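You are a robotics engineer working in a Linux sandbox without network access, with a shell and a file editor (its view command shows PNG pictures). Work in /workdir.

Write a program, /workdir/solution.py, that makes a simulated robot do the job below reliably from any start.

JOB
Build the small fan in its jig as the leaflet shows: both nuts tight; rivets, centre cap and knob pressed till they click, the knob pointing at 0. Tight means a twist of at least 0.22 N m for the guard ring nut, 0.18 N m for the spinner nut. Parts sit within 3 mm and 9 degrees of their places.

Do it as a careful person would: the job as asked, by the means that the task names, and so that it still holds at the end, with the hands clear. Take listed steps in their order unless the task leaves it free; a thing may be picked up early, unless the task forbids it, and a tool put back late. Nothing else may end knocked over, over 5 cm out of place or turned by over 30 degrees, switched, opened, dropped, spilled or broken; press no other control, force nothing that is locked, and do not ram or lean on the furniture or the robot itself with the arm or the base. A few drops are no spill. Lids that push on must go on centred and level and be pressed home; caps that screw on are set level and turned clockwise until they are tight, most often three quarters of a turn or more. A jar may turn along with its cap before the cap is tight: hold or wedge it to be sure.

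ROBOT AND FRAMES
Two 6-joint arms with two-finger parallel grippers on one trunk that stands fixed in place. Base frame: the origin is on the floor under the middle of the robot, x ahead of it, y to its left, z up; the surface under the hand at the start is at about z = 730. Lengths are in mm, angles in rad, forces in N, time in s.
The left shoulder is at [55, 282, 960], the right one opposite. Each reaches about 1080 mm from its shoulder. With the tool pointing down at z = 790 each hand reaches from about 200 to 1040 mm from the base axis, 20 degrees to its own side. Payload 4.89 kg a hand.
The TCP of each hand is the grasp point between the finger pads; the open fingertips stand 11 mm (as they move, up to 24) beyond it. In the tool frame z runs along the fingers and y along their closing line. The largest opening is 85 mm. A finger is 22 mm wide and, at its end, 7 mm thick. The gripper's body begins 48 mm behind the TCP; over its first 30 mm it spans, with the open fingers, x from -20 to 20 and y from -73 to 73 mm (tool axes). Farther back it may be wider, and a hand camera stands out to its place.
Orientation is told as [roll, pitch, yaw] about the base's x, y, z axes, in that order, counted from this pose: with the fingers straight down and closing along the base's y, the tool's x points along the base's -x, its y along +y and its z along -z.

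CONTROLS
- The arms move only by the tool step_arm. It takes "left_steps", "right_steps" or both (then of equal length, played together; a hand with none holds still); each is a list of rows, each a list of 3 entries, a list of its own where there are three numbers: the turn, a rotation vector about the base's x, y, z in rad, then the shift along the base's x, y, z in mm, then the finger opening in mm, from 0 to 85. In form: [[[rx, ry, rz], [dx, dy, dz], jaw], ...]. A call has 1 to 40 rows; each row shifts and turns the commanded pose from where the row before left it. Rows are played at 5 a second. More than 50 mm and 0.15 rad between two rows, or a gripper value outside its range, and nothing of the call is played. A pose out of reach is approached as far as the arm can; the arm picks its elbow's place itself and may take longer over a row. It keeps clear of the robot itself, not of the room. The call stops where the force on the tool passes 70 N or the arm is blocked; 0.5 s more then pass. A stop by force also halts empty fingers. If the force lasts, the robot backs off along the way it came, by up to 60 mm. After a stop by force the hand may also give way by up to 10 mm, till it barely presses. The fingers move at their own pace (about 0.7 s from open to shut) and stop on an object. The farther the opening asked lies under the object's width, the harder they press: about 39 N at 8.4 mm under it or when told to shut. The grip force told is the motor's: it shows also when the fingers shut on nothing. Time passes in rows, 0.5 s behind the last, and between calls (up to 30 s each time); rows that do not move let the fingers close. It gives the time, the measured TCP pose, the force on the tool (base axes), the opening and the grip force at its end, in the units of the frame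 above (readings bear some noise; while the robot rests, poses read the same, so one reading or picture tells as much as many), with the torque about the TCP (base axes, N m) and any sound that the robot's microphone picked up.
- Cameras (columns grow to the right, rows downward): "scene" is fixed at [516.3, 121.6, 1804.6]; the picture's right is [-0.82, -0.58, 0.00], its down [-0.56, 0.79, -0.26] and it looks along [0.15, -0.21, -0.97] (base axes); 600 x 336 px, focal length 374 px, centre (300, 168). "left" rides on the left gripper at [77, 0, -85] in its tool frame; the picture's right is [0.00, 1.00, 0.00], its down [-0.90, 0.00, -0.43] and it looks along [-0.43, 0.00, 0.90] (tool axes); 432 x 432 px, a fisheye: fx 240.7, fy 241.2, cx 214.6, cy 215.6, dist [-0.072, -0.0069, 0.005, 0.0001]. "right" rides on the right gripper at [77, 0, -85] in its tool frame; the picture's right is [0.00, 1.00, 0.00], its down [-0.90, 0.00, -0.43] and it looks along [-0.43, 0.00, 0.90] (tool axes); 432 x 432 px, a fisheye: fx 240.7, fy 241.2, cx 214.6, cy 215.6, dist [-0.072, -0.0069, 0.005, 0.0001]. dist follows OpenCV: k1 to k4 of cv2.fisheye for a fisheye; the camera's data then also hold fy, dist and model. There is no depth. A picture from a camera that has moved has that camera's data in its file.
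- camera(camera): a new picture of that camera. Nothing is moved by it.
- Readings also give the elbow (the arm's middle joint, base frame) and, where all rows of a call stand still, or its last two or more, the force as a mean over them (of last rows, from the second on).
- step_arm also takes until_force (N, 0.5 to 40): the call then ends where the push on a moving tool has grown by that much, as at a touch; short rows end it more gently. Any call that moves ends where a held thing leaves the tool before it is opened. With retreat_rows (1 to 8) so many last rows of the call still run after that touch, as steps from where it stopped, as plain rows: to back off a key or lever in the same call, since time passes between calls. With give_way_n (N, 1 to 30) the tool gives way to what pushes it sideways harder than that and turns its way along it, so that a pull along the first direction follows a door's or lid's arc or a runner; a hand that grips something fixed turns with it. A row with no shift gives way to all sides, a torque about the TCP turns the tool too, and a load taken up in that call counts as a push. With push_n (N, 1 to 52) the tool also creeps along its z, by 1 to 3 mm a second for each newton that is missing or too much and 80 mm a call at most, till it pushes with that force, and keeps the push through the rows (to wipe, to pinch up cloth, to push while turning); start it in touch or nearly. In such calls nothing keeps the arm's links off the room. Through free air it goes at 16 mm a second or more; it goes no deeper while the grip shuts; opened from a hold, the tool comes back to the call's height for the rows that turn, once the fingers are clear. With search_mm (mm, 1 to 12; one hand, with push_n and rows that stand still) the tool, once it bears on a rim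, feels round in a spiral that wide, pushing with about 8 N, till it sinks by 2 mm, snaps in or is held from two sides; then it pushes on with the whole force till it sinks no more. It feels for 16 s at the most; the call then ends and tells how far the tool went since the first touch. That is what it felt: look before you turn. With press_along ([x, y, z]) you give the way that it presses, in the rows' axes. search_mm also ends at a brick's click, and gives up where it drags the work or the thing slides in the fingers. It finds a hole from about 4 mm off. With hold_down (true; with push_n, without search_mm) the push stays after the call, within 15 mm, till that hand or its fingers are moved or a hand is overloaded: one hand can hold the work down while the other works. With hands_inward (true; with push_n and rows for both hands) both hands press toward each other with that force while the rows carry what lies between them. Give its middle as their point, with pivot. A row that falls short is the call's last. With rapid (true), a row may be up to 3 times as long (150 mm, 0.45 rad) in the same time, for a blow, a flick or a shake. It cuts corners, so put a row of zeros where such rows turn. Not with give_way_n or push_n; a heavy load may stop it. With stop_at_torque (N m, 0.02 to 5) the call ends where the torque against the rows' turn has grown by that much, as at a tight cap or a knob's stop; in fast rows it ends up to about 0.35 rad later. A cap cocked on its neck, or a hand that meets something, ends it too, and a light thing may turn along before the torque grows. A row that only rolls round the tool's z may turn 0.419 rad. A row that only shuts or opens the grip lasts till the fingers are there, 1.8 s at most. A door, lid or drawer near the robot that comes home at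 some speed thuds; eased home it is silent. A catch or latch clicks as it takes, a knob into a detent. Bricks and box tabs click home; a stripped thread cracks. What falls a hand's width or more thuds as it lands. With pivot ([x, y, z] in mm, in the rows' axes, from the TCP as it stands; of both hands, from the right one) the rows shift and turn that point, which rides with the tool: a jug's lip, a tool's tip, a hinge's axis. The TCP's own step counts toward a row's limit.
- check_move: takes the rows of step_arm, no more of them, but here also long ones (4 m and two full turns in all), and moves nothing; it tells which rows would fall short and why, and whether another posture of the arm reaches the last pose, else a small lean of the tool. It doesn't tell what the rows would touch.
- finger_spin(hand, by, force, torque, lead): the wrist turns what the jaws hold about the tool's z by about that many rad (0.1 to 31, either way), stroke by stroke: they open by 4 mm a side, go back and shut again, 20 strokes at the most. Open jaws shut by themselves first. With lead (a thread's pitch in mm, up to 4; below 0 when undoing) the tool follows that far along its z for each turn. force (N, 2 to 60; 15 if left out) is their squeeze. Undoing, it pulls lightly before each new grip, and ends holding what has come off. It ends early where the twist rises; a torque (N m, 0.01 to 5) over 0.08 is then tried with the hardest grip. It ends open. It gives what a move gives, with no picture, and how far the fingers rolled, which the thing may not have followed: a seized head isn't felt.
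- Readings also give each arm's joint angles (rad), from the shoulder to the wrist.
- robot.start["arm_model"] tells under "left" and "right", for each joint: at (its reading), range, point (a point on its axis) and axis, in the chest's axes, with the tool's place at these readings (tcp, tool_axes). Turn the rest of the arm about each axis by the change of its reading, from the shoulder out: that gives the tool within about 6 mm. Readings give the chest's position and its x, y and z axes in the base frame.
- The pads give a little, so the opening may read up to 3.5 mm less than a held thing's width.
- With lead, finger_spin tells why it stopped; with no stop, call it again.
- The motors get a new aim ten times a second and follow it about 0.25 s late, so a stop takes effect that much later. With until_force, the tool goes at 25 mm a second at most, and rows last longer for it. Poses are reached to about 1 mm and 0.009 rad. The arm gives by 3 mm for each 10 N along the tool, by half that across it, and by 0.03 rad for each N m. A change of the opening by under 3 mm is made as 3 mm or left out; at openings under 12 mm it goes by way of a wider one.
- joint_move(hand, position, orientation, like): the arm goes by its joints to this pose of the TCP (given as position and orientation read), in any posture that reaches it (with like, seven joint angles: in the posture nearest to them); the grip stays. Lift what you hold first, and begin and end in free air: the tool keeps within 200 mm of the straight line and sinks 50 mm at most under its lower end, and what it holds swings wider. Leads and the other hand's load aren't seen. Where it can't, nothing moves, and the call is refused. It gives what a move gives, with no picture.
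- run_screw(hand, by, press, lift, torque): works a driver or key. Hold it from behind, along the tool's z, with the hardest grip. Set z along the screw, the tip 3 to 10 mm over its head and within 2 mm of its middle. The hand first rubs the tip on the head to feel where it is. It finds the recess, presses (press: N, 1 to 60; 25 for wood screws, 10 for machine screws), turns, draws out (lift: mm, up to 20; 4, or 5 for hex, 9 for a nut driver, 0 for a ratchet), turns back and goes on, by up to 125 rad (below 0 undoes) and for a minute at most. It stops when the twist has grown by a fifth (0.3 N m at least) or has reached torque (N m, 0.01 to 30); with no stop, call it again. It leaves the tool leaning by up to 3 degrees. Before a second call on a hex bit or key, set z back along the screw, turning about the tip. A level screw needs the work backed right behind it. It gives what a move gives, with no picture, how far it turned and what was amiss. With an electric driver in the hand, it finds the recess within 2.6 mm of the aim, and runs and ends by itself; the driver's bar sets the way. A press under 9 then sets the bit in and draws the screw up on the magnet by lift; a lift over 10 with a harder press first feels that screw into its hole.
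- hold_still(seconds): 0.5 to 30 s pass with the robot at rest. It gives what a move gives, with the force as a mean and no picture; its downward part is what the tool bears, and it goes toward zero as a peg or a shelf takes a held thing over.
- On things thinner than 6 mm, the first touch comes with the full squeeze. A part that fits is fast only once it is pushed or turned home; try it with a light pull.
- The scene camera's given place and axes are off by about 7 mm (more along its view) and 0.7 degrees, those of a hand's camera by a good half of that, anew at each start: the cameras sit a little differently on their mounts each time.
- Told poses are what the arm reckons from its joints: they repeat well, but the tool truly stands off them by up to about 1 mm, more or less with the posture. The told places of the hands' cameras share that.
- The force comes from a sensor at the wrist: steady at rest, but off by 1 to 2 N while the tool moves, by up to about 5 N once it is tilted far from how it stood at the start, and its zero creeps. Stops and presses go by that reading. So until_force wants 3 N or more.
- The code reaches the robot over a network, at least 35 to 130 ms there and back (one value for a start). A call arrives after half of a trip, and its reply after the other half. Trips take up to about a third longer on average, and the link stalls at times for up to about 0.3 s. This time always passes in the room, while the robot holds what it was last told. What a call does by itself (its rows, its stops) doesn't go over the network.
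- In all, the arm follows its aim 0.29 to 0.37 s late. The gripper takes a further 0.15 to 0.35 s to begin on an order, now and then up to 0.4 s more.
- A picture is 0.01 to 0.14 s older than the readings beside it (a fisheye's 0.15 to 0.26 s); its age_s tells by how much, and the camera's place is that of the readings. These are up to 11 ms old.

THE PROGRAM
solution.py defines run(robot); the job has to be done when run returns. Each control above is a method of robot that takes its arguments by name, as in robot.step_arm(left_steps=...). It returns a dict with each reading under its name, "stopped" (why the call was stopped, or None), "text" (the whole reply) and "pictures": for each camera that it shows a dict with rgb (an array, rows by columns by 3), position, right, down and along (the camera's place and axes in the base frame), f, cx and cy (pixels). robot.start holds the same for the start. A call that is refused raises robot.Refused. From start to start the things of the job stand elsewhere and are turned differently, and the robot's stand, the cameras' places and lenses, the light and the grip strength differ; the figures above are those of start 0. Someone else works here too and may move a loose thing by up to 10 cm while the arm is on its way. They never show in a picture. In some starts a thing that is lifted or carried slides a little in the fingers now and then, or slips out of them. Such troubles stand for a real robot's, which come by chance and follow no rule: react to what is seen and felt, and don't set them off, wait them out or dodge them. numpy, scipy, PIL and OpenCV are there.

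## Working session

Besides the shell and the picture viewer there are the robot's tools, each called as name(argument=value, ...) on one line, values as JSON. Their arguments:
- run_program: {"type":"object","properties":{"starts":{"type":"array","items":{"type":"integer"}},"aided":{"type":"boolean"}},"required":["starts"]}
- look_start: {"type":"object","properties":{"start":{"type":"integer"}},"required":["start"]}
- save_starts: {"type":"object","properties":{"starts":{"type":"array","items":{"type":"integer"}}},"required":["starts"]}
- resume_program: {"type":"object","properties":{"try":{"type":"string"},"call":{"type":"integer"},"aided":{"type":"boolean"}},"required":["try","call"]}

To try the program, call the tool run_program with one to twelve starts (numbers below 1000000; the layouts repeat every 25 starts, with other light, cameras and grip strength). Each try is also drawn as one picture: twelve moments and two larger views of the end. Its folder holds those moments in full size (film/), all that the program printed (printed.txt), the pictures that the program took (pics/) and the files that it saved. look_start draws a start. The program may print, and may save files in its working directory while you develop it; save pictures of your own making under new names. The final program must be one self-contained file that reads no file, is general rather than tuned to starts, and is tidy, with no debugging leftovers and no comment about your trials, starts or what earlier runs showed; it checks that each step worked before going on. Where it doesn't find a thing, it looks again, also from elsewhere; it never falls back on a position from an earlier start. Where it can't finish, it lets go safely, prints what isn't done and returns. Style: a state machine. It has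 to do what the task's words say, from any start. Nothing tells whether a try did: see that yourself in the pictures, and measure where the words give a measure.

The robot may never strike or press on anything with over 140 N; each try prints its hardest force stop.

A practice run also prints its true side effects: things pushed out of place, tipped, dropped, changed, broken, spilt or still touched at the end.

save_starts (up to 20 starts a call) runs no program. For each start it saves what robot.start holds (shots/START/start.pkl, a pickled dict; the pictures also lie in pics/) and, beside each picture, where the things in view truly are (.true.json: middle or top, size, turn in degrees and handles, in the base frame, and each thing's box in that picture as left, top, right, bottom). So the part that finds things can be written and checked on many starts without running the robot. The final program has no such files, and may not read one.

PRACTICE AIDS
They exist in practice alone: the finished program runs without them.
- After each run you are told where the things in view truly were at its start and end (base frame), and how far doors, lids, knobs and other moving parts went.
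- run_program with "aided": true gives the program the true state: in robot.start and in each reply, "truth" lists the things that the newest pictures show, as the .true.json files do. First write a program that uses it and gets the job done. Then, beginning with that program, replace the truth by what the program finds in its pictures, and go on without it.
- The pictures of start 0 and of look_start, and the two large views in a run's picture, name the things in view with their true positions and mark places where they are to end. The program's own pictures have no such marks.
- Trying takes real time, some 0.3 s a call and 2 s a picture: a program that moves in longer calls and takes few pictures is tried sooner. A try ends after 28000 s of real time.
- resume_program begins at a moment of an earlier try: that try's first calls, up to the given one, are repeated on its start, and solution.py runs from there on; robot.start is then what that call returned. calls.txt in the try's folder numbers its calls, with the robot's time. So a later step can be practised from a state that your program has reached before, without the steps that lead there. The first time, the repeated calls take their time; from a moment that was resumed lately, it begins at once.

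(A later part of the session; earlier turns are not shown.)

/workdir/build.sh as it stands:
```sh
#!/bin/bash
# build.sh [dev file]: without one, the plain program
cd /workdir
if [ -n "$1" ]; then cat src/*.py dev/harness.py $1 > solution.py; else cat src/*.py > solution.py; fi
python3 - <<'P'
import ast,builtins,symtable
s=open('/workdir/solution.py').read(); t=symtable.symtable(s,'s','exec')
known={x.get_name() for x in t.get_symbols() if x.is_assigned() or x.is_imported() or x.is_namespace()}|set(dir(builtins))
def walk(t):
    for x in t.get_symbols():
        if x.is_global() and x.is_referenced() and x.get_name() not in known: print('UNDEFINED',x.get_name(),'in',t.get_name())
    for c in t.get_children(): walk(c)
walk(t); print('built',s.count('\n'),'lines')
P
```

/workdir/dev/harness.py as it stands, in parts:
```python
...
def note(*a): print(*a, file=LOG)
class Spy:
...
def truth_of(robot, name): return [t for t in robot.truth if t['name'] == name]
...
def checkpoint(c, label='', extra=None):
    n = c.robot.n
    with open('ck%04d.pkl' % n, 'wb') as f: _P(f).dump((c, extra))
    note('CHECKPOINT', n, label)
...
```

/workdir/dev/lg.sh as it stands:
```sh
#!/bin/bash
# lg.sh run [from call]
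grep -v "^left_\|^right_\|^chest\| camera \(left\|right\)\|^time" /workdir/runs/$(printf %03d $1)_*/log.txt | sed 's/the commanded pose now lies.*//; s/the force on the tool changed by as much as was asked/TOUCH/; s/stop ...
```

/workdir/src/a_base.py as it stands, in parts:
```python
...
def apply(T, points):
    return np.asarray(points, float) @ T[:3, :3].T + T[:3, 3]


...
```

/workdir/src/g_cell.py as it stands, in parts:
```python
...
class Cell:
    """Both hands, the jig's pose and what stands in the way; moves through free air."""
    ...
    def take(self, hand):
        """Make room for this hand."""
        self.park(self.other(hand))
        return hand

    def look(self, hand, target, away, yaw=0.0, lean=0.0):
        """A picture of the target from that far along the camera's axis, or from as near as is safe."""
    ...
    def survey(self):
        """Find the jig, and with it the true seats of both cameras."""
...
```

```bash
cd /workdir; dev/lg.sh 17 | grep -v "[RL]  1r d\[0.0, 0.0, 0.0\].*/0 $" | grep -v "off aim" | sed 's/ T [-0-9.,]* w/ w/; s/(\[5[0-9.]*, -4[0-9.]*, 753.0\], -90.0, 0)//g'
```

```text
#248 t831 R  32r d[-28.6, -71.7, -37.7] j85 -> 717,-179.9,944.5 o 0.014,-0.749,1.567 F 0.5,0.5,-0.1 w 85.2/0 
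#251 t839 R  28r d[-151.9, -263.7, -137.5] j26 -> 564.7,-443.1,806.8 o 0.012,0.005,0.005 F 0,0.3,0.5 w 26.4/0 
#253 t841 R  6r d[0.0, 0.0, -25.0] j26 {'until_force': 6}-> 565.5,-443.1,781.3 o 0.012,0.005,0.005 F -0.2,0,0.4 w 26.4/0 
#254 t843 R  1r d[0.0, 0.0, 0.0] j0 -> 565.5,-443,781.4 o 0.012,0.005,0.005 F -0.2,0.2,0.4 w 13.6/42 
#255 t844 R  6r d[0.0, 0.0, 16.0] j0 -> 565.4,-443,797.4 o 0.012,0.005,0.005 F -0.3,0.3,-0.2 w 13.6/41 
#256 t846 R  5r d[0.0, 0.0, 25.0] j0 -> 565.1,-442.9,822.8 o 0.012,0.005,0.005 F 0.2,0.1,-0.5 w 13.6/42 
#258 t850 R  16r d[65.1, 247.8, 107.0] j0 -> 630.3,-195.5,929.8 o 0.012,0.004,0.793 F 0.2,0.1,0.4 w 13.6/41 
#259 t852 R  5r d[0.0, 0.0, -24.0] j0 {'until_force': 5}-> 630.7,-195.5,905.1 o 0.012,0.004,0.793 F -0.1,0.3,0.3 w 13.6/42 
T push rivet [, ([632.0, -193.0, 877.0], -45.0, 0), , ]
#261 t854 R  13r d[0.0, 0.0, -18.0] j0 {'until_force': 4}-> 630.7,-195.6,901.3 o 0.012,0.004,0.793 F 0.2,0.4,1.2 w 13.6/42 row 5: TOUCH; 
gap 11.828296965005165
#262 t859 R  5r d[0.0, 0.0, 0.0] j0 {'push_n': 8, 'search_mm': 3, 'press_along': [0, 0, -1]}-> 632.2,-197.1,892.1 o 0,-0.016,0.791 F 0.9,0.5,2.3 w 13.6/42 the right tool went since the first touch: [1.4, -1.4, -9.3] | row 5: it sank and bears again, or is held from two sides; the commanded pose is now the measured one
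gap 2.6282969650052337
T push rivet [, ([634.0, -195.0, 864.0], -45.0, 1), , ]
#264 t861 R  6r d[0.0, 0.0, 0.0] j0 {'push_n': 15}-> 632.3,-197.2,890.6 o 0,-0.016,0.791 F -2.5,-0.7,14 w 13.6/42 heard: snap
gap 1.1282969650052337
T push rivet [, ([634.0, -195.0, 862.0], -45.0, 1), , ]
#266 t863 R  6r d[0.0, 0.0, 0.0] j0 {'push_n': 30}-> 632.4,-197.4,890.3 o -0.002,-0.019,0.791 F -6.4,-2.1,29.2 w 13.6/41 
gap 0.8282969650051655
T push rivet [, ([635.0, -195.0, 862.0], -45.0, 0), , ]
#268 t865 R  6r d[0.0, 0.0, 0.0] j0 {'push_n': 45}-> 633.1,-197,888.1 o -0.002,-0.019,0.793 F -10,-2.3,44.9 w 13.6/41 
gap -1.3717030349947663
T push rivet [, ([635.0, -195.0, 862.0], -45.0, 1), , ]
#271 t869 R  4r d[0.0, 0.0, 22.0] j26 -> 632.4,-197,889.7 o 0,-0.019,0.794 F 0.1,0.2,-0.4 w 26/0 
#272 t870 R  2r d[0.0, 0.0, 0.0] j26 -> 632.5,-197,889.8 o 0,-0.019,0.794 F 0.3,0.1,-0.3 w 26/0 
T push rivet [, ([634.0, -194.0, 862.0], -45.0, 0), , ]
#275 t875 R  17r d[-112.1, -246.7, -83.3] j26 -> 520.3,-443.6,807 o -0.002,0.003,-0.002 F -0.2,0.6,0.3 w 26/0 
#277 t877 R  6r d[0.0, 0.0, -25.0] j26 {'until_force': 6}-> 520.7,-443.4,781.9 o -0.002,0.005,-0.002 F -0.2,0,0.7 w 26/0 
#278 t878 R  1r d[0.0, 0.0, 0.0] j0 -> 520.7,-443.5,781.7 o -0.002,0.005,-0.002 F -0.1,0.3,0.6 w 13.6/42 
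#279 t880 R  6r d[0.0, 0.0, 16.0] j0 -> 520.4,-443.4,798.1 o -0.002,0.005,-0.002 F -0.1,0.1,-0.2 w 13.6/42 
#280 t882 R  5r d[0.0, 0.0, 25.0] j0 -> 520.4,-443.4,822.6 o -0.002,0.003,-0.002 F -0.3,0.1,-0.4 w 13.6/42 
#282 t888 R  24r d[109.5, 424.3, 107.0] j0 -> 629.9,-18.9,929.6 o 0,0,-0.782 F 0.1,0,0.4 w 13.6/42 
#283 t890 R  5r d[0.0, 0.0, -24.0] j0 {'until_force': 5}-> 629.8,-19.1,906.5 o 0.002,0,-0.782 F 0.1,0,0.4 w 13.6/42 
T push rivet [([631.0, -20.0, 877.0], -135.0, 0), ([634.0, -194.0, 862.0], -45.0, 0), , ]
#285 t892 R  13r d[0.0, 0.0, -18.0] j0 {'until_force': 4}-> 629.9,-19.1,901.7 o 0,0,-0.782 F 0,0.2,1.2 w 13.6/42 row 7: TOUCH; 
gap 12.228296965005256
#286 t898 R  5r d[0.0, 0.0, 0.0] j0 {'push_n': 8, 'search_mm': 3, 'press_along': [0, 0, -1]}-> 630.9,-21.9,892.1 o 0,-0.002,-0.784 F -0.2,-0.8,2.2 w 13.6/42 the right tool went since the first touch: [1.0, -3.3, -9.3] | row 5: it sank and bears again, or is held from two sides; the commanded pose is now the measured one
gap 2.6282969650052337
T push rivet [([632.0, -23.0, 864.0], -135.0, 0), ([634.0, -194.0, 862.0], -45.0, 0), , ]
#289 t901 R  4r d[0.0, 0.0, 22.0] j26 -> 630.9,-22,913.7 o 0,-0.002,-0.782 F 0.1,0.4,-0.3 w 26/0 
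#290 t902 R  2r d[0.0, 0.0, 0.0] j26 -> 630.9,-21.9,913.7 o 0,-0.002,-0.782 F -0.2,0.1,-0.5 w 26/0 
T push rivet [([632.0, -23.0, 864.0], -135.0, 0), ([634.0, -194.0, 862.0], -45.0, 0), , ]
#292 t904 R  1r d[0.0, 0.0, 0.0] j0 -> 630.9,-21.9,913.7 o 0,-0.002,-0.782 F 0.1,0.4,-0.1 w 0/33 
#293 t905 R  2r d[1.5, 0.0, -4.6] j0 -> 632.6,-21.4,909.4 o 0,-0.002,-0.784 F -0.3,0.6,0.2 w 0/33 
#294 t907 R  11r d[0.0, 0.0, -15.0] j0 {'until_force': 4}-> 632.8,-21.1,899.4 o -0.002,-0.002,-0.782 F -0.4,0,1.1 w 0/32 row 10: TOUCH; 
gap 1.9282969650051882
#295 t909 R  6r d[0.0, 0.0, 0.0] j0 {'push_n': 15, 'press_along': [0, 0, -1]}-> 632.9,-21.3,898.1 o 0.003,-0.004,-0.784 F -0.6,-0.8,14.8 w 0/31 heard: snap
gap 0.6282969650052337
#296 t911 R  6r d[0.0, 0.0, 0.0] j0 {'push_n': 30, 'press_along': [0, 0, -1]}-> 632.9,-21.2,897.9 o 0.007,-0.007,-0.784 F -2.8,-2.2,28.6 w 0/32 
gap 0.4282969650051882
#297 t913 R  6r d[0.0, 0.0, 0.0] j0 {'push_n': 48, 'press_along': [0, 0, -1]}-> 633,-21.1,897.7 o 0.01,-0.007,-0.783 F -7.3,-2.5,47.3 w 0/32 
gap 0.22829696500525642
#298 t915 R  5r d[0.0, 0.0, 30.0] j0 -> 632.2,-21.4,904.1 o 0.002,-0.002,-0.784 F -0.2,0.1,-0.3 w 0/32 
#299 t916 R  2r d[0.0, 0.0, 0.0] j0 -> 632.1,-21.4,904.3 o 0.002,-0.002,-0.784 F 0,0.3,-0.3 w 0/33 
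T push rivet [([632.0, -23.0, 862.0], -135.0, 0), ([635.0, -194.0, 862.0], -45.0, 0), , ]
#303 t925 R  25r d[-81.4, -465.3, -95.5] j26 -> 551.4,-487.1,808.6 o 0,-0.496,0.002 F -0.3,-0.6,0.8 w 26/0 
#305 t927 R  6r d[0.0, 0.0, -25.0] j26 {'until_force': 6}-> 551.2,-487.2,783.8 o 0,-0.496,0.002 F -0.7,-0.6,0.9 w 26/0 
#306 t929 R  1r d[0.0, 0.0, 0.0] j0 -> 550.9,-487.1,785.1 o 0,-0.498,0.002 F -2.4,-0.3,4.5 w 0/32 
#307 t930 R  6r d[0.0, 0.0, 16.0] j0 -> 550.8,-486.7,792.1 o 0,-0.496,0.002 F -0.3,-0.7,0.6 w 0/34 row 4: the held thing left the tool; the commanded pose is now the measured one
#308 t932 R  5r d[0.0, 0.0, 25.0] j0 -> 550.9,-487.1,816.8 o 0,-0.496,0.002 F -0.4,-0.5,0.4 w 0/34 
#310 t938 R  26r d[240.1, 452.3, 114.7] j0 -> 790.6,-34.9,931.5 o 0.002,-0.501,0.787 F 0,-0.4,0.1 w 0/34 
#311 t939 R  5r d[0.0, 0.0, -24.0] j0 {'until_force': 5}-> 790.5,-35,907.7 o 0.002,-0.501,0.787 F 0,-0.5,0.4 w 0/34 
T push rivet [([632.0, -23.0, 862.0], -135.0, 0), ([635.0, -194.0, 862.0], -45.0, 0), , ]
#313 t942 R  13r d[0.0, 0.0, -18.0] j0 {'until_force': 4}-> 791.3,-34.3,895.1 o 0.002,-0.501,0.787 F 0.6,0.5,0.3 w 0/32 row 12: TOUCH; 
gap 3.329359786422856
T push rivet [([632.0, -23.0, 862.0], -135.0, 0), ([635.0, -194.0, 862.0], -45.0, 0), , ]
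#316 t946 R  4r d[0.0, 0.0, 22.0] j26 -> 790.8,-34.1,917.1 o 0.002,-0.501,0.787 F 0,-0.5,-0.3 w 26/0 
#317 t947 R  2r d[0.0, 0.0, 0.0] j26 -> 790.8,-34.1,916.9 o 0.002,-0.501,0.787 F 0.1,-0.6,-0.4 w 26/0 
T push rivet [([632.0, -23.0, 862.0], -135.0, 0), ([635.0, -194.0, 862.0], -45.0, 0), , ]
#319 t948 R  1r d[0.0, 0.0, 0.0] j0 -> 790.8,-34.1,917 o 0.002,-0.501,0.787 F 0.2,-0.5,-0.4 w 0/33 
#320 t949 R  2r d[-2.5, -2.2, -5.3] j0 -> 788.5,-37.2,912 o 0.002,-0.503,0.787 F 0.1,-0.3,0.2 w 0/33 
#321 t952 R  11r d[0.0, 0.0, -15.0] j0 {'until_force': 4}-> 788.6,-36.6,899.4 o 0,-0.505,0.787 F 0.1,-0.2,4.2 w 0/32 
gap -0.3706402135770759
#322 t954 R  6r d[0.0, 0.0, 0.0] j0 {'push_n': 15, 'press_along': [0, 0, -1]}-> 788.8,-36.5,898.6 o -0.004,-0.513,0.791 F 1.5,0,14.5 w 0/32 
gap -1.1706402135770304
#323 t956 R  6r d[0.0, 0.0, 0.0] j0 {'push_n': 30, 'press_along': [0, 0, -1]}-> 788.6,-36.5,898.4 o -0.007,-0.52,0.792 F -0.6,-0.2,30.1 w 0/31 
gap -1.3706402135770759
#324 t958 R  6r d[0.0, 0.0, 0.0] j0 {'push_n': 48, 'press_along': [0, 0, -1]}-> 788.6,-36.6,898.2 o -0.013,-0.53,0.796 F -3.6,-1.1,48.4 w 0/32 
gap -1.5706402135770077
#325 t960 R  5r d[0.0, 0.0, 30.0] j0 -> 788.2,-37,900.7 o 0.001,-0.501,0.787 F 0.1,-0.7,-0.5 w 0/34 
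#326 t961 R  2r d[0.0, 0.0, 0.0] j0 -> 788.3,-36.9,900.9 o 0.001,-0.501,0.787 F 0,-0.9,-0.4 w 0/34 
T push rivet [([632.0, -23.0, 862.0], -135.0, 0), ([635.0, -194.0, 862.0], -45.0, 0), , ]
CHECKPOINT 328 rivets
#330 t970 R  24r d[-268.3, -433.1, 159.1] j85 -> 520.1,-470.3,1059.9 o -0.002,0,0.002 F 0,0.6,0.3 w 85.2/0 
#332 t976 L  18r d[54.2, -213.7, -270.3] j85 -> 573.3,255.6,788.3 o 0.003,0.304,-0.005 F -0.5,-0.7,-0.1 w 84.9/0 
TRUTH centre cap [548.0, 257.0, 747.0] -90.0 0
#335 t980 L  8r d[-26.2, 0.7, 10.2] j65 -> 546.9,256.3,798.8 o 0.005,0,-0.005 F 0.2,-0.3,-0.1 w 64.8/0 
#337 t982 L  6r d[0.0, 0.0, -35.0] j65 {'until_force': 8}-> 546.8,256.4,764.2 o 0.006,0,-0.007 F -0.5,0.5,1 w 64.8/0 
#338 t984 L  1r d[0.0, 0.0, 0.0] j0 -> 546.8,256.5,764.2 o 0.005,0,-0.005 F -0.4,-0.1,0.4 w 48.7/42 
#340 t986 L  6r d[0.0, 0.0, 40.0] j0 -> 546.8,256.7,803.6 o 0.005,0,-0.005 F 0.2,-0.4,-0.6 w 48.7/42 
#342 t992 L  23r d[170.4, -364.4, 144.2] j0 -> 717.8,-107.7,948.1 o 0.005,0,-0.005 F 0.1,-0.2,0.3 w 48.7/42 
#343 t993 L  4r d[0.0, 0.0, -17.0] j0 {'until_force': 5}-> 717.8,-107.8,930.6 o 0.005,0,-0.005 F 0.1,-0.4,-0.4 w 48.7/42 
T centre cap [([719.0, -108.0, 914.0], -90.0, 0)]
#345 t997 L  15r d[0.0, 0.0, -22.0] j0 {'until_force': 4}-> 717.6,-107.6,916.7 o 0.007,0,-0.005 F -0.2,-0.3,0.8 w 48.7/41 row 13: TOUCH; 
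T centre cap [([719.0, -108.0, 899.0], -90.0, 0)]
#347 t1005 L  6r d[0.0, 0.0, 0.0] j0 {'push_n': 10, 'search_mm': 3}-> 717.4,-105.3,917 o -0.009,-0.005,0.002 F 2,-1.8,0 w 48.7/42 the left tool went since the first touch: [-0.3, 2.3, 0.5] | row 6: it sank and bears again, or is held from two sides; the commanded pose is now the measured one
T centre cap [([719.0, -106.0, 900.0], -90.0, 1)]
#349 t1007 L  6r d[0.0, 0.0, 0.0] j0 {'push_n': 25}-> 717.7,-106.2,914.9 o -0.01,-0.012,0.002 F -2.8,-0.6,23.9 w 48.7/42 heard: snap
T centre cap [([719.0, -106.0, 898.0], -90.0, 0)]
#351 t1009 L  6r d[0.0, 0.0, 0.0] j0 {'push_n': 45}-> 718.2,-106.3,907.5 o -0.004,-0.019,0.001 F -3.3,1.5,45 w 48.7/41 
T centre cap [([719.0, -106.0, 898.0], -90.0, 0)]
#354 t1014 L  5r d[0.0, 0.0, 30.0] j65 -> 717.1,-105.5,911.6 o -0.003,-0.007,0.002 F -0.1,-0.3,0.1 w 64.8/0 
#355 t1015 L  2r d[0.0, 0.0, 0.0] j65 -> 717.1,-105.5,911.6 o -0.003,-0.007,0.002 F -0.3,-0.5,0 w 64.8/0 
T centre cap [([719.0, -107.0, 898.0], -90.0, 0)]
T green-rimmed grille [([719.0, -107.0, 879.0], -89.0, 0)]
#358 t1021 L  20r d[-142.8, 301.8, -121.9] j85 -> 573.9,196.8,789.6 o -0.002,0.302,0.004 F -0.1,-0.4,0.1 w 84.9/0 
TRUTH dial knob [548.0, 197.0, 747.0] -65.0 0
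#361 t1026 L  12r d[-26.3, 0.7, 12.4] j48 -> 548.4,197.3,802.2 o -0.007,0.004,0.436 F 0.3,-0.2,0 w 48/0 
#363 t1028 L  6r d[0.0, 0.0, -35.0] j48 {'until_force': 8}-> 548.2,197.1,767.3 o -0.007,0.004,0.436 F 0.6,-0.2,0.4 w 48/0 
#364 t1030 L  1r d[0.0, 0.0, 0.0] j0 -> 548.1,197.1,767.3 o -0.007,0.004,0.436 F 0.2,-0.1,0.6 w 31.9/41 
#366 t1032 L  6r d[0.0, 0.0, 40.0] j0 -> 548.1,197.4,807 o -0.007,0.004,0.436 F 0.3,-0.4,-0.4 w 31.9/42 
#368 t1036 L  17r d[1.4, -305.7, 32.2] j0 -> 549.5,-108.7,838.7 o -0.005,0.002,0.002 F -0.1,0.4,0.3 w 31.9/41 
#369 t1038 L  4r d[0.0, 0.0, -19.0] j0 {'until_force': 5}-> 549.3,-108.7,820.3 o -0.004,0.002,0.002 F -0.4,-0.8,0.3 w 31.9/41 
T dial knob [([549.0, -109.0, 800.0], -90.0, 0)]
#371 t1040 L  13r d[0.0, 0.0, -19.0] j0 {'until_force': 4}-> 550.1,-108.6,810.3 o -0.004,0.002,0.003 F 0.6,0.1,-0.2 w 31.9/41 row 9: TOUCH; 
T dial knob [([550.0, -109.0, 790.0], -90.0, 0)]
#373 t1046 L  6r d[0.0, 0.0, 0.0] j0 {'push_n': 10, 'search_mm': 3}-> 551.1,-109.5,805.9 o 0,0.011,0.002 F -0.6,0.3,1.3 w 31.9/42 the left tool went since the first touch: [0.8, -0.2, 0.2] | row 6: it sank and bears again, or is held from two sides; the commanded pose is now the measured one
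T dial knob [([551.0, -109.0, 785.0], -90.0, 1)]
#375 t1048 L  6r d[0.0, 0.0, 0.0] j0 {'push_n': 25}-> 550.9,-109.7,805.5 o -0.002,0.009,0.002 F -5.4,4.6,23.6 w 31.9/42 
T dial knob [([551.0, -110.0, 785.0], -90.0, 0)]
#377 t1050 L  6r d[0.0, 0.0, 0.0] j0 {'push_n': 45}-> 551.9,-109.2,798.3 o 0,0.003,0.002 F -7.7,9.9,45.6 w 31.9/41 heard: snap
T dial knob [([550.0, -109.0, 784.0], -90.0, 0)]
#380 t1054 L  5r d[0.0, 0.0, 30.0] j48 -> 550.9,-109.6,807.7 o -0.002,0.01,0.002 F 0,0.1,0.1 w 47.7/0 
#381 t1056 L  2r d[0.0, 0.0, 0.0] j48 -> 550.8,-109.5,807.5 o -0.002,0.01,0.002 F 0,0.2,0.2 w 47.7/0 
T dial knob [([550.0, -109.0, 784.0], -90.0, 0)]
```

```bash
cd /workdir && cat > dev/e9.py <<'E'
def run(robot):
    robot=Spy(robot); c=Cell(robot); t0=_time.time(); c.survey(); checkpoint(c,'surveyed'); pickle.dump(c.jig,open('jig.pkl','wb'))
    seen={}
    def upd():
        for n in {t['name'] for t in robot.truth}:
            L=truth_of(robot,n)
            if len(L)>=len(seen.get(n,[])): seen[n]=L
    def pair(h,p,away,label,side=45):
        for s in (-side,side):
            v=c.look(h,np.array(p,float)+[0,s,0],away,0,-0.3); note('VIEW',v.n,label); upd()
    c.stacks['b']=[(*apply(c.jig,[20,290,0])[:2],220,790),(*apply(c.jig,[20,-300,0])[:2],190,790)]
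    h=c.left
    for p in ([-130,170,20],[-130,330,20]): v=c.look(h,apply(c.jig,p),290,0,-0.3); note('VIEW',v.n,'over'); upd()
    pair(h,seen['white guard basket'][0]['centre'],240,'white guard basket')
    for n in ('centre cap','dial knob','spinner nut','rotor hub','guard ring nut'):
        if n in seen: pair(h,seen[n][0]['centre'],150,n)
    h=c.take(c.right)
    for p in ([-130,-170,20],[-130,-330,20]): v=c.look(h,apply(c.jig,p),290,0,-0.3); note('VIEW',v.n,'over'); upd()
    pair(h,seen['green-rimmed grille'][0]['centre'],240,'green-rimmed grille')
    pair(h,apply(c.jig,[-195,-184,30]),140,'rotor blade')
    v=c.look(h,apply(c.jig,[-175,-356,20]),200,0,-0.3); note('VIEW',v.n,'rack'); upd()
    for t in seen['push rivet']:
        if t['tilt']>20: pair(h,t['centre'],135,'push rivet',40)
    pickle.dump(seen,open('seen.pkl','wb')); note('REAL',t0,_time.time())
E
./build.sh dev/e9.py
```

```text
built 712 lines
```

run_program(starts=[34,36,28,48,39,44], aided=true)

```text
start 34: the program ran to its end; ended at 137 s after 75 calls; force stops 0; side effects: none; picture: runs/018_start34/film.png
truly, at the start (base frame, mm): white guard basket middle [825.0, 330.0, 764.0], turned -96.0 degrees; rotor hub middle [601.0, 169.0, 748.0], turned 71.0 degrees; rotor blade middle [644.0, -114.0, 752.0], turned 0.0 degrees; rotor blade middle [644.0, -192.0, 752.0], turned 0.0 degrees; rotor blade middle [644.0, -270.0, 752.0], turned 0.0 degrees; green-rimmed grille middle [818.0, -278.0, 760.0], turned -90.0 degrees; guard ring nut middle [734.0, 112.0, 746.0], turned -163.0 degrees; spinner nut middle [669.0, 135.0, 749.0], turned 0.0 degrees; push rivet middle [619.0, -317.0, 746.0], turned -164.0 degrees; push rivet middle [668.0, -343.0, 753.0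], turned -90.0 degrees; push rivet middle [602.0, -376.0, 746.0], turned -106.0 degrees; push rivet middle [668.0, -386.0, 753.0], turned -90.0 degrees; centre cap middle [603.0, 390.0, 744.0], turned -77.0 degrees; dial knob middle [586.0, 270.0, 744.0], turned -164.0 degrees; small fan body middle [734.0, -8.0, 800.0], turned -90.0 degrees; fan jig board middle [763.0, -8.0, 792.0], turned -90.0 degrees
truly, at the end (base frame, mm): white guard basket middle [825.0, 330.0, 764.0], turned -96.0 degrees; rotor hub middle [601.0, 169.0, 748.0], turned 71.0 degrees; rotor blade middle [644.0, -114.0, 752.0], turned 0.0 degrees; rotor blade middle [644.0, -192.0, 752.0], turned 0.0 degrees; rotor blade middle [644.0, -270.0, 752.0], turned 0.0 degrees; green-rimmed grille middle [818.0, -278.0, 760.0], turned -90.0 degrees; guard ring nut middle [734.0, 112.0, 746.0], turned -163.0 degrees; spinner nut middle [669.0, 135.0, 749.0], turned 0.0 degrees; push rivet middle [619.0, -317.0, 746.0], turned -164.0 degrees; push rivet middle [668.0, -343.0, 753.0], turned -90.0 degrees; push rivet middle [602.0, -376.0, 746.0], turned -106.0 degrees; push rivet middle [668.0, -386.0, 753.0], turned -90.0 degrees; centre cap middle [603.0, 390.0, 744.0], turned -77.0 degrees; dial knob middle [586.0, 270.0, 744.0], turned -164.0 degrees; fan jig board middle [763.0, -8.0, 792.0], turned -90.0 degrees; small fan body middle [734.0, -8.0, 800.0], turned -90.0 degrees

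start 36: the program ran to its end; ended at 144 s after 75 calls; force stops 0; side effects: none; picture: runs/018_start36/film.png
truly, at the start (base frame, mm): white guard basket middle [836.0, 365.0, 764.0], turned -69.0 degrees; rotor hub middle [595.0, 155.0, 748.0], turned 133.0 degrees; rotor blade middle [644.0, -114.0, 752.0], turned 0.0 degrees; rotor blade middle [644.0, -192.0, 752.0], turned 0.0 degrees; rotor blade middle [644.0, -270.0, 752.0], turned 0.0 degrees; green-rimmed grille middle [818.0, -278.0, 760.0], turned -90.0 degrees; guard ring nut middle [760.0, -126.0, 746.0], turned -7.0 degrees; spinner nut middle [586.0, 235.0, 747.0], turned 58.0 degrees; push rivet middle [623.0, -343.0, 753.0], turned -90.0 degrees; push rivet middle [661.0, -320.0, 746.0], turned 89.0 degrees; push rivet middle [589.0, -381.0, 740.0], turned -164.0 degrees; push rivet middle [668.0, -386.0, 753.0], turned -90.0 degrees; centre cap middle [621.0, 368.0, 747.0], turned 56.0 degrees; dial knob middle [648.0, 297.0, 747.0], turned -65.0 degrees; small fan body middle [734.0, -8.0, 800.0], turned -90.0 degrees; fan jig board middle [763.0, -8.0, 792.0], turned -90.0 degrees
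truly, at the end (base frame, mm): white guard basket middle [836.0, 365.0, 764.0], turned -69.0 degrees; rotor hub middle [595.0, 155.0, 748.0], turned 133.0 degrees; rotor blade middle [644.0, -114.0, 752.0], turned 0.0 degrees; rotor blade middle [644.0, -192.0, 752.0], turned 0.0 degrees; rotor blade middle [644.0, -270.0, 752.0], turned 0.0 degrees; green-rimmed grille middle [818.0, -278.0, 760.0], turned -90.0 degrees; guard ring nut middle [760.0, -126.0, 746.0], turned -7.0 degrees; spinner nut middle [586.0, 235.0, 747.0], turned 58.0 degrees; push rivet middle [623.0, -343.0, 753.0], turned -90.0 degrees; push rivet middle [661.0, -320.0, 746.0], turned 89.0 degrees; push rivet middle [589.0, -381.0, 740.0], turned -164.0 degrees; push rivet middle [668.0, -386.0, 753.0], turned -90.0 degrees; centre cap middle [621.0, 368.0, 747.0], turned 56.0 degrees; dial knob middle [648.0, 297.0, 747.0], turned -65.0 degrees; fan jig board middle [763.0, -8.0, 792.0], turned -90.0 degrees; small fan body middle [734.0, -8.0, 800.0], turned -90.0 degrees

start 28: the program ran to its end; ended at 139 s after 75 calls; force stops 0; side effects: none; picture: runs/018_start28/film.png
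truly, at the start (base frame, mm): white guard basket middle [846.0, 284.0, 764.0], turned 85.0 degrees; rotor hub middle [581.0, 123.0, 745.0], turned 170.0 degrees; rotor blade middle [644.0, -114.0, 752.0], turned 0.0 degrees; rotor blade middle [644.0, -192.0, 752.0], turned 0.0 degrees; rotor blade middle [644.0, -270.0, 752.0], turned 0.0 degrees; green-rimmed grille middle [849.0, -327.0, 760.0], turned 16.0 degrees; guard ring nut middle [649.0, 106.0, 746.0], turned -93.0 degrees; spinner nut middle [648.0, 237.0, 749.0], turned -90.0 degrees; push rivet middle [596.0, -342.0, 746.0], turned 9.0 degrees; push rivet middle [668.0, -343.0, 753.0], turned -90.0 degrees; push rivet middle [603.0, -373.0, 746.0], turned -97.0 degrees; push rivet middle [668.0, -386.0, 753.0], turned -90.0 degrees; centre cap middle [613.0, 344.0, 747.0], turned 85.0 degrees; dial knob middle [595.0, 265.0, 747.0], turned -87.0 degrees
truly, at the end (base frame, mm): white guard basket middle [846.0, 284.0, 764.0], turned 85.0 degrees; rotor hub middle [581.0, 123.0, 745.0], turned 170.0 degrees; rotor blade middle [644.0, -114.0, 752.0], turned 0.0 degrees; rotor blade middle [644.0, -192.0, 752.0], turned 0.0 degrees; rotor blade middle [644.0, -270.0, 752.0], turned 0.0 degrees; green-rimmed grille middle [849.0, -327.0, 760.0], turned 16.0 degrees; guard ring nut middle [649.0, 106.0, 746.0], turned -93.0 degrees; spinner nut middle [648.0, 237.0, 749.0], turned -90.0 degrees; push rivet middle [596.0, -342.0, 746.0], turned 9.0 degrees; push rivet middle [668.0, -343.0, 753.0], turned -90.0 degrees; push rivet middle [603.0, -373.0, 746.0], turned -97.0 degrees; push rivet middle [668.0, -386.0, 753.0], turned -90.0 degrees; centre cap middle [613.0, 344.0, 747.0], turned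 85.0 degrees; dial knob middle [595.0, 265.0, 747.0], turned -87.0 degrees; fan jig board middle [763.0, -8.0, 792.0], turned -90.0 degrees; small fan body middle [734.0, -8.0, 800.0], turned -90.0 degrees

start 48: the program ran to its end; ended at 146 s after 75 calls; force stops 0; side effects: none; picture: runs/018_start48/film.png
truly, at the start (base frame, mm): white guard basket middle [768.0, 162.0, 764.0], turned -90.0 degrees; rotor hub middle [598.0, 67.0, 748.0], turned -90.0 degrees; rotor blade middle [594.0, -214.0, 752.0], turned 0.0 degrees; rotor blade middle [594.0, -292.0, 752.0], turned 0.0 degrees; rotor blade middle [594.0, -370.0, 752.0], turned 0.0 degrees; green-rimmed grille middle [797.0, -434.0, 760.0], turned -88.0 degrees; guard ring nut middle [550.0, -21.0, 746.0], turned -166.0 degrees; spinner nut middle [598.0, 137.0, 749.0], turned -90.0 degrees; push rivet middle [573.0, -443.0, 753.0], turned -90.0 degrees; push rivet middle [657.0, -360.0, 746.0], turned -32.0 degrees; push rivet middle [602.0, -512.0, 741.0], turned -120.0 degrees; push rivet middle [618.0, -486.0, 753.0], turned -90.0 degrees; centre cap middle [565.0, 283.0, 747.0], turned 167.0 degrees; dial knob middle [609.0, 189.0, 747.0], turned 167.0 degrees; small fan body middle [684.0, -108.0, 800.0], turned -90.0 degrees; fan jig board middle [713.0, -108.0, 792.0], turned -90.0 degrees
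truly, at the end (base frame, mm): white guard basket middle [768.0, 162.0, 764.0], turned -90.0 degrees; rotor hub middle [598.0, 67.0, 748.0], turned -90.0 degrees; rotor blade middle [594.0, -214.0, 752.0], turned 0.0 degrees; rotor blade middle [594.0, -292.0, 752.0], turned 0.0 degrees; rotor blade middle [594.0, -370.0, 752.0], turned 0.0 degrees; green-rimmed grille middle [797.0, -434.0, 760.0], turned -88.0 degrees; guard ring nut middle [550.0, -21.0, 746.0], turned -166.0 degrees; spinner nut middle [598.0, 137.0, 749.0], turned -90.0 degrees; push rivet middle [573.0, -443.0, 753.0], turned -90.0 degrees; push rivet middle [657.0, -360.0, 746.0], turned -32.0 degrees; push rivet middle [602.0, -512.0, 741.0], turned -120.0 degrees; push rivet middle [618.0, -486.0, 753.0], turned -90.0 degrees; centre cap middle [565.0, 283.0, 747.0], turned 167.0 degrees; dial knob middle [609.0, 189.0, 747.0], turned 167.0 degrees; fan jig board middle [713.0, -108.0, 792.0], turned -90.0 degrees; small fan body middle [684.0, -108.0, 800.0], turned -90.0 degrees

start 39: the program crashed; ended at 131 s after 68 calls; force stops 0; side effects: none; picture: runs/018_start39/film.png
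truly, at the start (base frame, mm): white guard basket middle [785.0, 243.0, 764.0], turned -170.0 degrees; rotor hub middle [567.0, 165.0, 748.0], turned 163.0 degrees; rotor blade middle [594.0, -114.0, 752.0], turned 0.0 degrees; rotor blade middle [594.0, -192.0, 752.0], turned 0.0 degrees; rotor blade middle [594.0, -270.0, 752.0], turned 0.0 degrees; green-rimmed grille middle [768.0, -278.0, 760.0], turned -90.0 degrees; guard ring nut middle [565.0, 94.0, 746.0], turned -74.0 degrees; spinner nut middle [598.0, 237.0, 749.0], turned -90.0 degrees; push rivet middle [573.0, -343.0, 753.0], turned -90.0 degrees; push rivet middle [618.0, -343.0, 753.0], turned -90.0 degrees; push rivet middle [570.0, -419.0, 742.0], turned -59.0 degrees; push rivet middle [618.0, -386.0, 753.0], turned -90.0 degrees; centre cap middle [598.0, 357.0, 747.0], turned -90.0 degrees; dial knob middle [598.0, 297.0, 747.0], turned -65.0 degrees; small fan body middle [684.0, -8.0, 800.0], turned -90.0 degrees; fan jig board middle [713.0, -8.0, 792.0], turned -90.0 degrees
truly, at the end (base frame, mm): white guard basket middle [785.0, 243.0, 764.0], turned -170.0 degrees; rotor hub middle [567.0, 165.0, 748.0], turned 163.0 degrees; rotor blade middle [594.0, -114.0, 752.0], turned 0.0 degrees; rotor blade middle [594.0, -192.0, 752.0], turned 0.0 degrees; rotor blade middle [594.0, -270.0, 752.0], turned 0.0 degrees; green-rimmed grille middle [768.0, -278.0, 760.0], turned -90.0 degrees; guard ring nut middle [565.0, 94.0, 746.0], turned -74.0 degrees; spinner nut middle [598.0, 237.0, 749.0], turned -90.0 degrees; push rivet middle [573.0, -343.0, 753.0], turned -90.0 degrees; push rivet middle [618.0, -343.0, 753.0], turned -90.0 degrees; push rivet middle [570.0, -419.0, 742.0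], turned -59.0 degrees; centre cap middle [598.0, 357.0, 747.0], turned -90.0 degrees; dial knob middle [598.0, 297.0, 747.0], turned -65.0 degrees
Traceback (most recent call last):
  File "solution.py", line 711, in run
    if t['tilt']>20: pair(h,t['centre'],135,'push rivet',40)
                     ~~~~^^^^^^^^^^^^^^^^^^^^^^^^^^^^^^^^^^^
  File "solution.py", line 698, in pair
    v=c.look(h,np.array(p,float)+[0,s,0],away,0,-0.3); note('VIEW',v.n,label); upd()
  File "solution.py", line 589, in look
    self.travel(hand, T)
    ~~~~~~~~~~~^^^^^^^^^
  File "solution.py", line 561, in travel
    raise Setback(f"the {hand.name} hand was held up on its way")
<run_path>.Setback: the right hand was held up on its way

start 44: the program ran to its end; ended at 136 s after 71 calls; force stops 0; side effects: none; picture: runs/018_start44/film.png
truly, at the start (base frame, mm): white guard basket middle [818.0, 262.0, 764.0], turned -90.0 degrees; rotor hub middle [648.0, 167.0, 748.0], turned -90.0 degrees; rotor blade middle [644.0, -114.0, 752.0], turned 0.0 degrees; rotor blade middle [644.0, -192.0, 752.0], turned 0.0 degrees; rotor blade middle [644.0, -270.0, 752.0], turned 0.0 degrees; green-rimmed grille middle [835.0, -383.0, 760.0], turned 173.0 degrees; guard ring nut middle [648.0, 92.0, 746.0], turned -90.0 degrees; spinner nut middle [615.0, 236.0, 749.0], turned 99.0 degrees; push rivet middle [571.0, -377.0, 737.0], turned 34.0 degrees; push rivet middle [668.0, -343.0, 753.0], turned -90.0 degrees; push rivet middle [623.0, -386.0, 753.0], turned -90.0 degrees; push rivet middle [668.0, -386.0, 753.0], turned -90.0 degrees; centre cap middle [603.0, 370.0, 747.0], turned -32.0 degrees; dial knob middle [676.0, 251.0, 747.0], turned 70.0 degrees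; small fan body middle [734.0, -8.0, 800.0], turned -90.0 degrees; fan jig board middle [763.0, -8.0, 792.0], turned -90.0 degrees
truly, at the end (base frame, mm): white guard basket middle [818.0, 262.0, 764.0], turned -90.0 degrees; rotor hub middle [648.0, 167.0, 748.0], turned -90.0 degrees; rotor blade middle [644.0, -114.0, 752.0], turned 0.0 degrees; rotor blade middle [644.0, -192.0, 752.0], turned 0.0 degrees; rotor blade middle [644.0, -270.0, 752.0], turned 0.0 degrees; green-rimmed grille middle [835.0, -383.0, 760.0], turned 173.0 degrees; guard ring nut middle [648.0, 92.0, 746.0], turned -90.0 degrees; spinner nut middle [615.0, 236.0, 749.0], turned 99.0 degrees; push rivet middle [571.0, -377.0, 737.0], turned 34.0 degrees; push rivet middle [668.0, -343.0, 753.0], turned -90.0 degrees; push rivet middle [623.0, -386.0, 753.0], turned -90.0 degrees; push rivet middle [668.0, -386.0, 753.0], turned -90.0 degrees; centre cap middle [603.0, 370.0, 747.0], turned -32.0 degrees; dial knob middle [676.0, 251.0, 747.0], turned 70.0 degrees; fan jig board middle [763.0, -8.0, 792.0], turned -90.0 degrees; small fan body middle [734.0, -8.0, 800.0], turned -90.0 degrees
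```

```bash
cd /workdir; ls -d runs/0{18..23}*; for d in runs/0{18..23}*; do tail -1 $d/log.txt; stat -c '%y' $d/v0003.pkl $d/log.txt; done
```

```text
runs/018_start28
runs/018_start34
runs/018_start36
runs/018_start39
runs/018_start44
runs/018_start48
REAL 1798667680.6160128 1798667810.9612532
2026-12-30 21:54:45.875442975 +0000
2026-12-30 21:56:50.961244593 +0000
REAL 1798667692.1607482 1798667829.694394
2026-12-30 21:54:57.146130916 +0000
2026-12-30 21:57:09.694385072 +0000
REAL 1798667680.485 1798667814.8253744
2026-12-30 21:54:45.895764939 +0000
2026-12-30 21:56:54.825366767 +0000
#68 t131 R  9r d[-15.5, -95.3, -55.9] j85 -> 597.8,-454,815.1 o 0,0.3,0 F -0.1,0.4,0.7 T -0.04,-0.06,0.03 w 85.2/0 the right forearm leant on something, up to 18 N | stops so far: 1 | stopped in row 8 (right hand): the arm was blocked; the commanded pose is now the measured one
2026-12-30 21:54:46.060987408 +0000
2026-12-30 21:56:43.760994573 +0000
REAL 1798667692.0249531 1798667819.0673716
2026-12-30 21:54:58.049025172 +0000
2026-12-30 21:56:59.067362291 +0000
REAL 1798667680.5038705 1798667814.2163954
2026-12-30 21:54:46.377828074 +0000
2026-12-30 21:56:54.216365451 +0000ls: cannot access 'runs/019*': No such file or directory
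ls: cannot access 'runs/020*': No such file or directory
ls: cannot access 'runs/021*': No such file or directory
ls: cannot access 'runs/022*': No such file or directory
ls: cannot access 'runs/023*': No such file or directory
tail: cannot open 'runs/019*/log.txt' for reading: No such file or directory
stat: cannot statx 'runs/019*/v0003.pkl': No such file or directory
stat: cannot statx 'runs/019*/log.txt': No such file or directory
tail: cannot open 'runs/020*/log.txt' for reading: No such file or directory
stat: cannot statx 'runs/020*/v0003.pkl': No such file or directory
stat: cannot statx 'runs/020*/log.txt': No such file or directory
tail: cannot open 'runs/021*/log.txt' for reading: No such file or directory
stat: cannot statx 'runs/021*/v0003.pkl': No such file or directory
stat: cannot statx 'runs/021*/log.txt': No such file or directory
tail: cannot open 'runs/022*/log.txt' for reading: No such file or directory
stat: cannot statx 'runs/022*/v0003.pkl': No such file or directory
stat: cannot statx 'runs/022*/log.txt': No such file or directory
tail: cannot open 'runs/023*/log.txt' for reading: No such file or directory
stat: cannot statx 'runs/023*/v0003.pkl': No such file or directory
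stat: cannot statx 'runs/023*/log.txt': No such file or directory
```

```bash
cd /workdir; ls runs/018_start39/film; tail -8 runs/018_start39/log.txt | cut -c1-200; grep -l "leant" runs/*/log.txt; python3 - <<'E'
import cv2,glob
f=sorted(glob.glob('/workdir/runs/018_start39/film/*')); 
ims=[cv2.imread(x) for x in f[-3:]]; print([i.shape for i in ims], f[-3:])
import numpy as np
ims=[cv2.resize(i,None,fx=520/i.shape[0],fy=520/i.shape[0]) for i in ims[-2:]]
cv2.imwrite('/workdir/tmp/m.png',np.hstack(ims))
E
```

```text
00_0s.png
01_12s.png
02_23s.png
03_34s.png
04_49s.png
05_59s.png
06_72s.png
07_84s.png
08_95s.png
09_107s.png
10_123s.png
11_131s.png
VIEW 63 rotor blade
#64 t126 R  8r d[3.5, 90.0, -23.8] j85 -> 600.8,-146.6,794.3 o -0.002,0.3,0 F -0.3,0.2,0.8 T -0.02,-0.09,0.04 w 85.2/0 
#65 camera right
VIEW 65 rotor blade
#66 t129 R  13r d[11.3, -217.1, 49.4] j85 -> 611.9,-363.5,843.3 o -0.002,0.3,0 F -0.6,0.8,0.3 T -0.09,-0.12,0.05 w 85.2/0 
#67 camera right
VIEW 67 rack
#68 t131 R  9r d[-15.5, -95.3, -55.9] j85 -> 597.8,-454,815.1 o 0,0.3,0 F -0.1,0.4,0.7 T -0.04,-0.06,0.03 w 85.2/0 the right forearm leant on something, up to 18 N | stops so far: 1 | stopped in row 8
runs/018_start34/log.txt
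runs/018_start39/log.txt
runs/018_start44/log.txt
[(400, 640, 3), (400, 640, 3), (400, 640, 3)] ['/workdir/runs/018_start39/film/09_107s.png', '/workdir/runs/018_start39/film/10_123s.png', '/workdir/runs/018_start39/film/11_131s.png']
```

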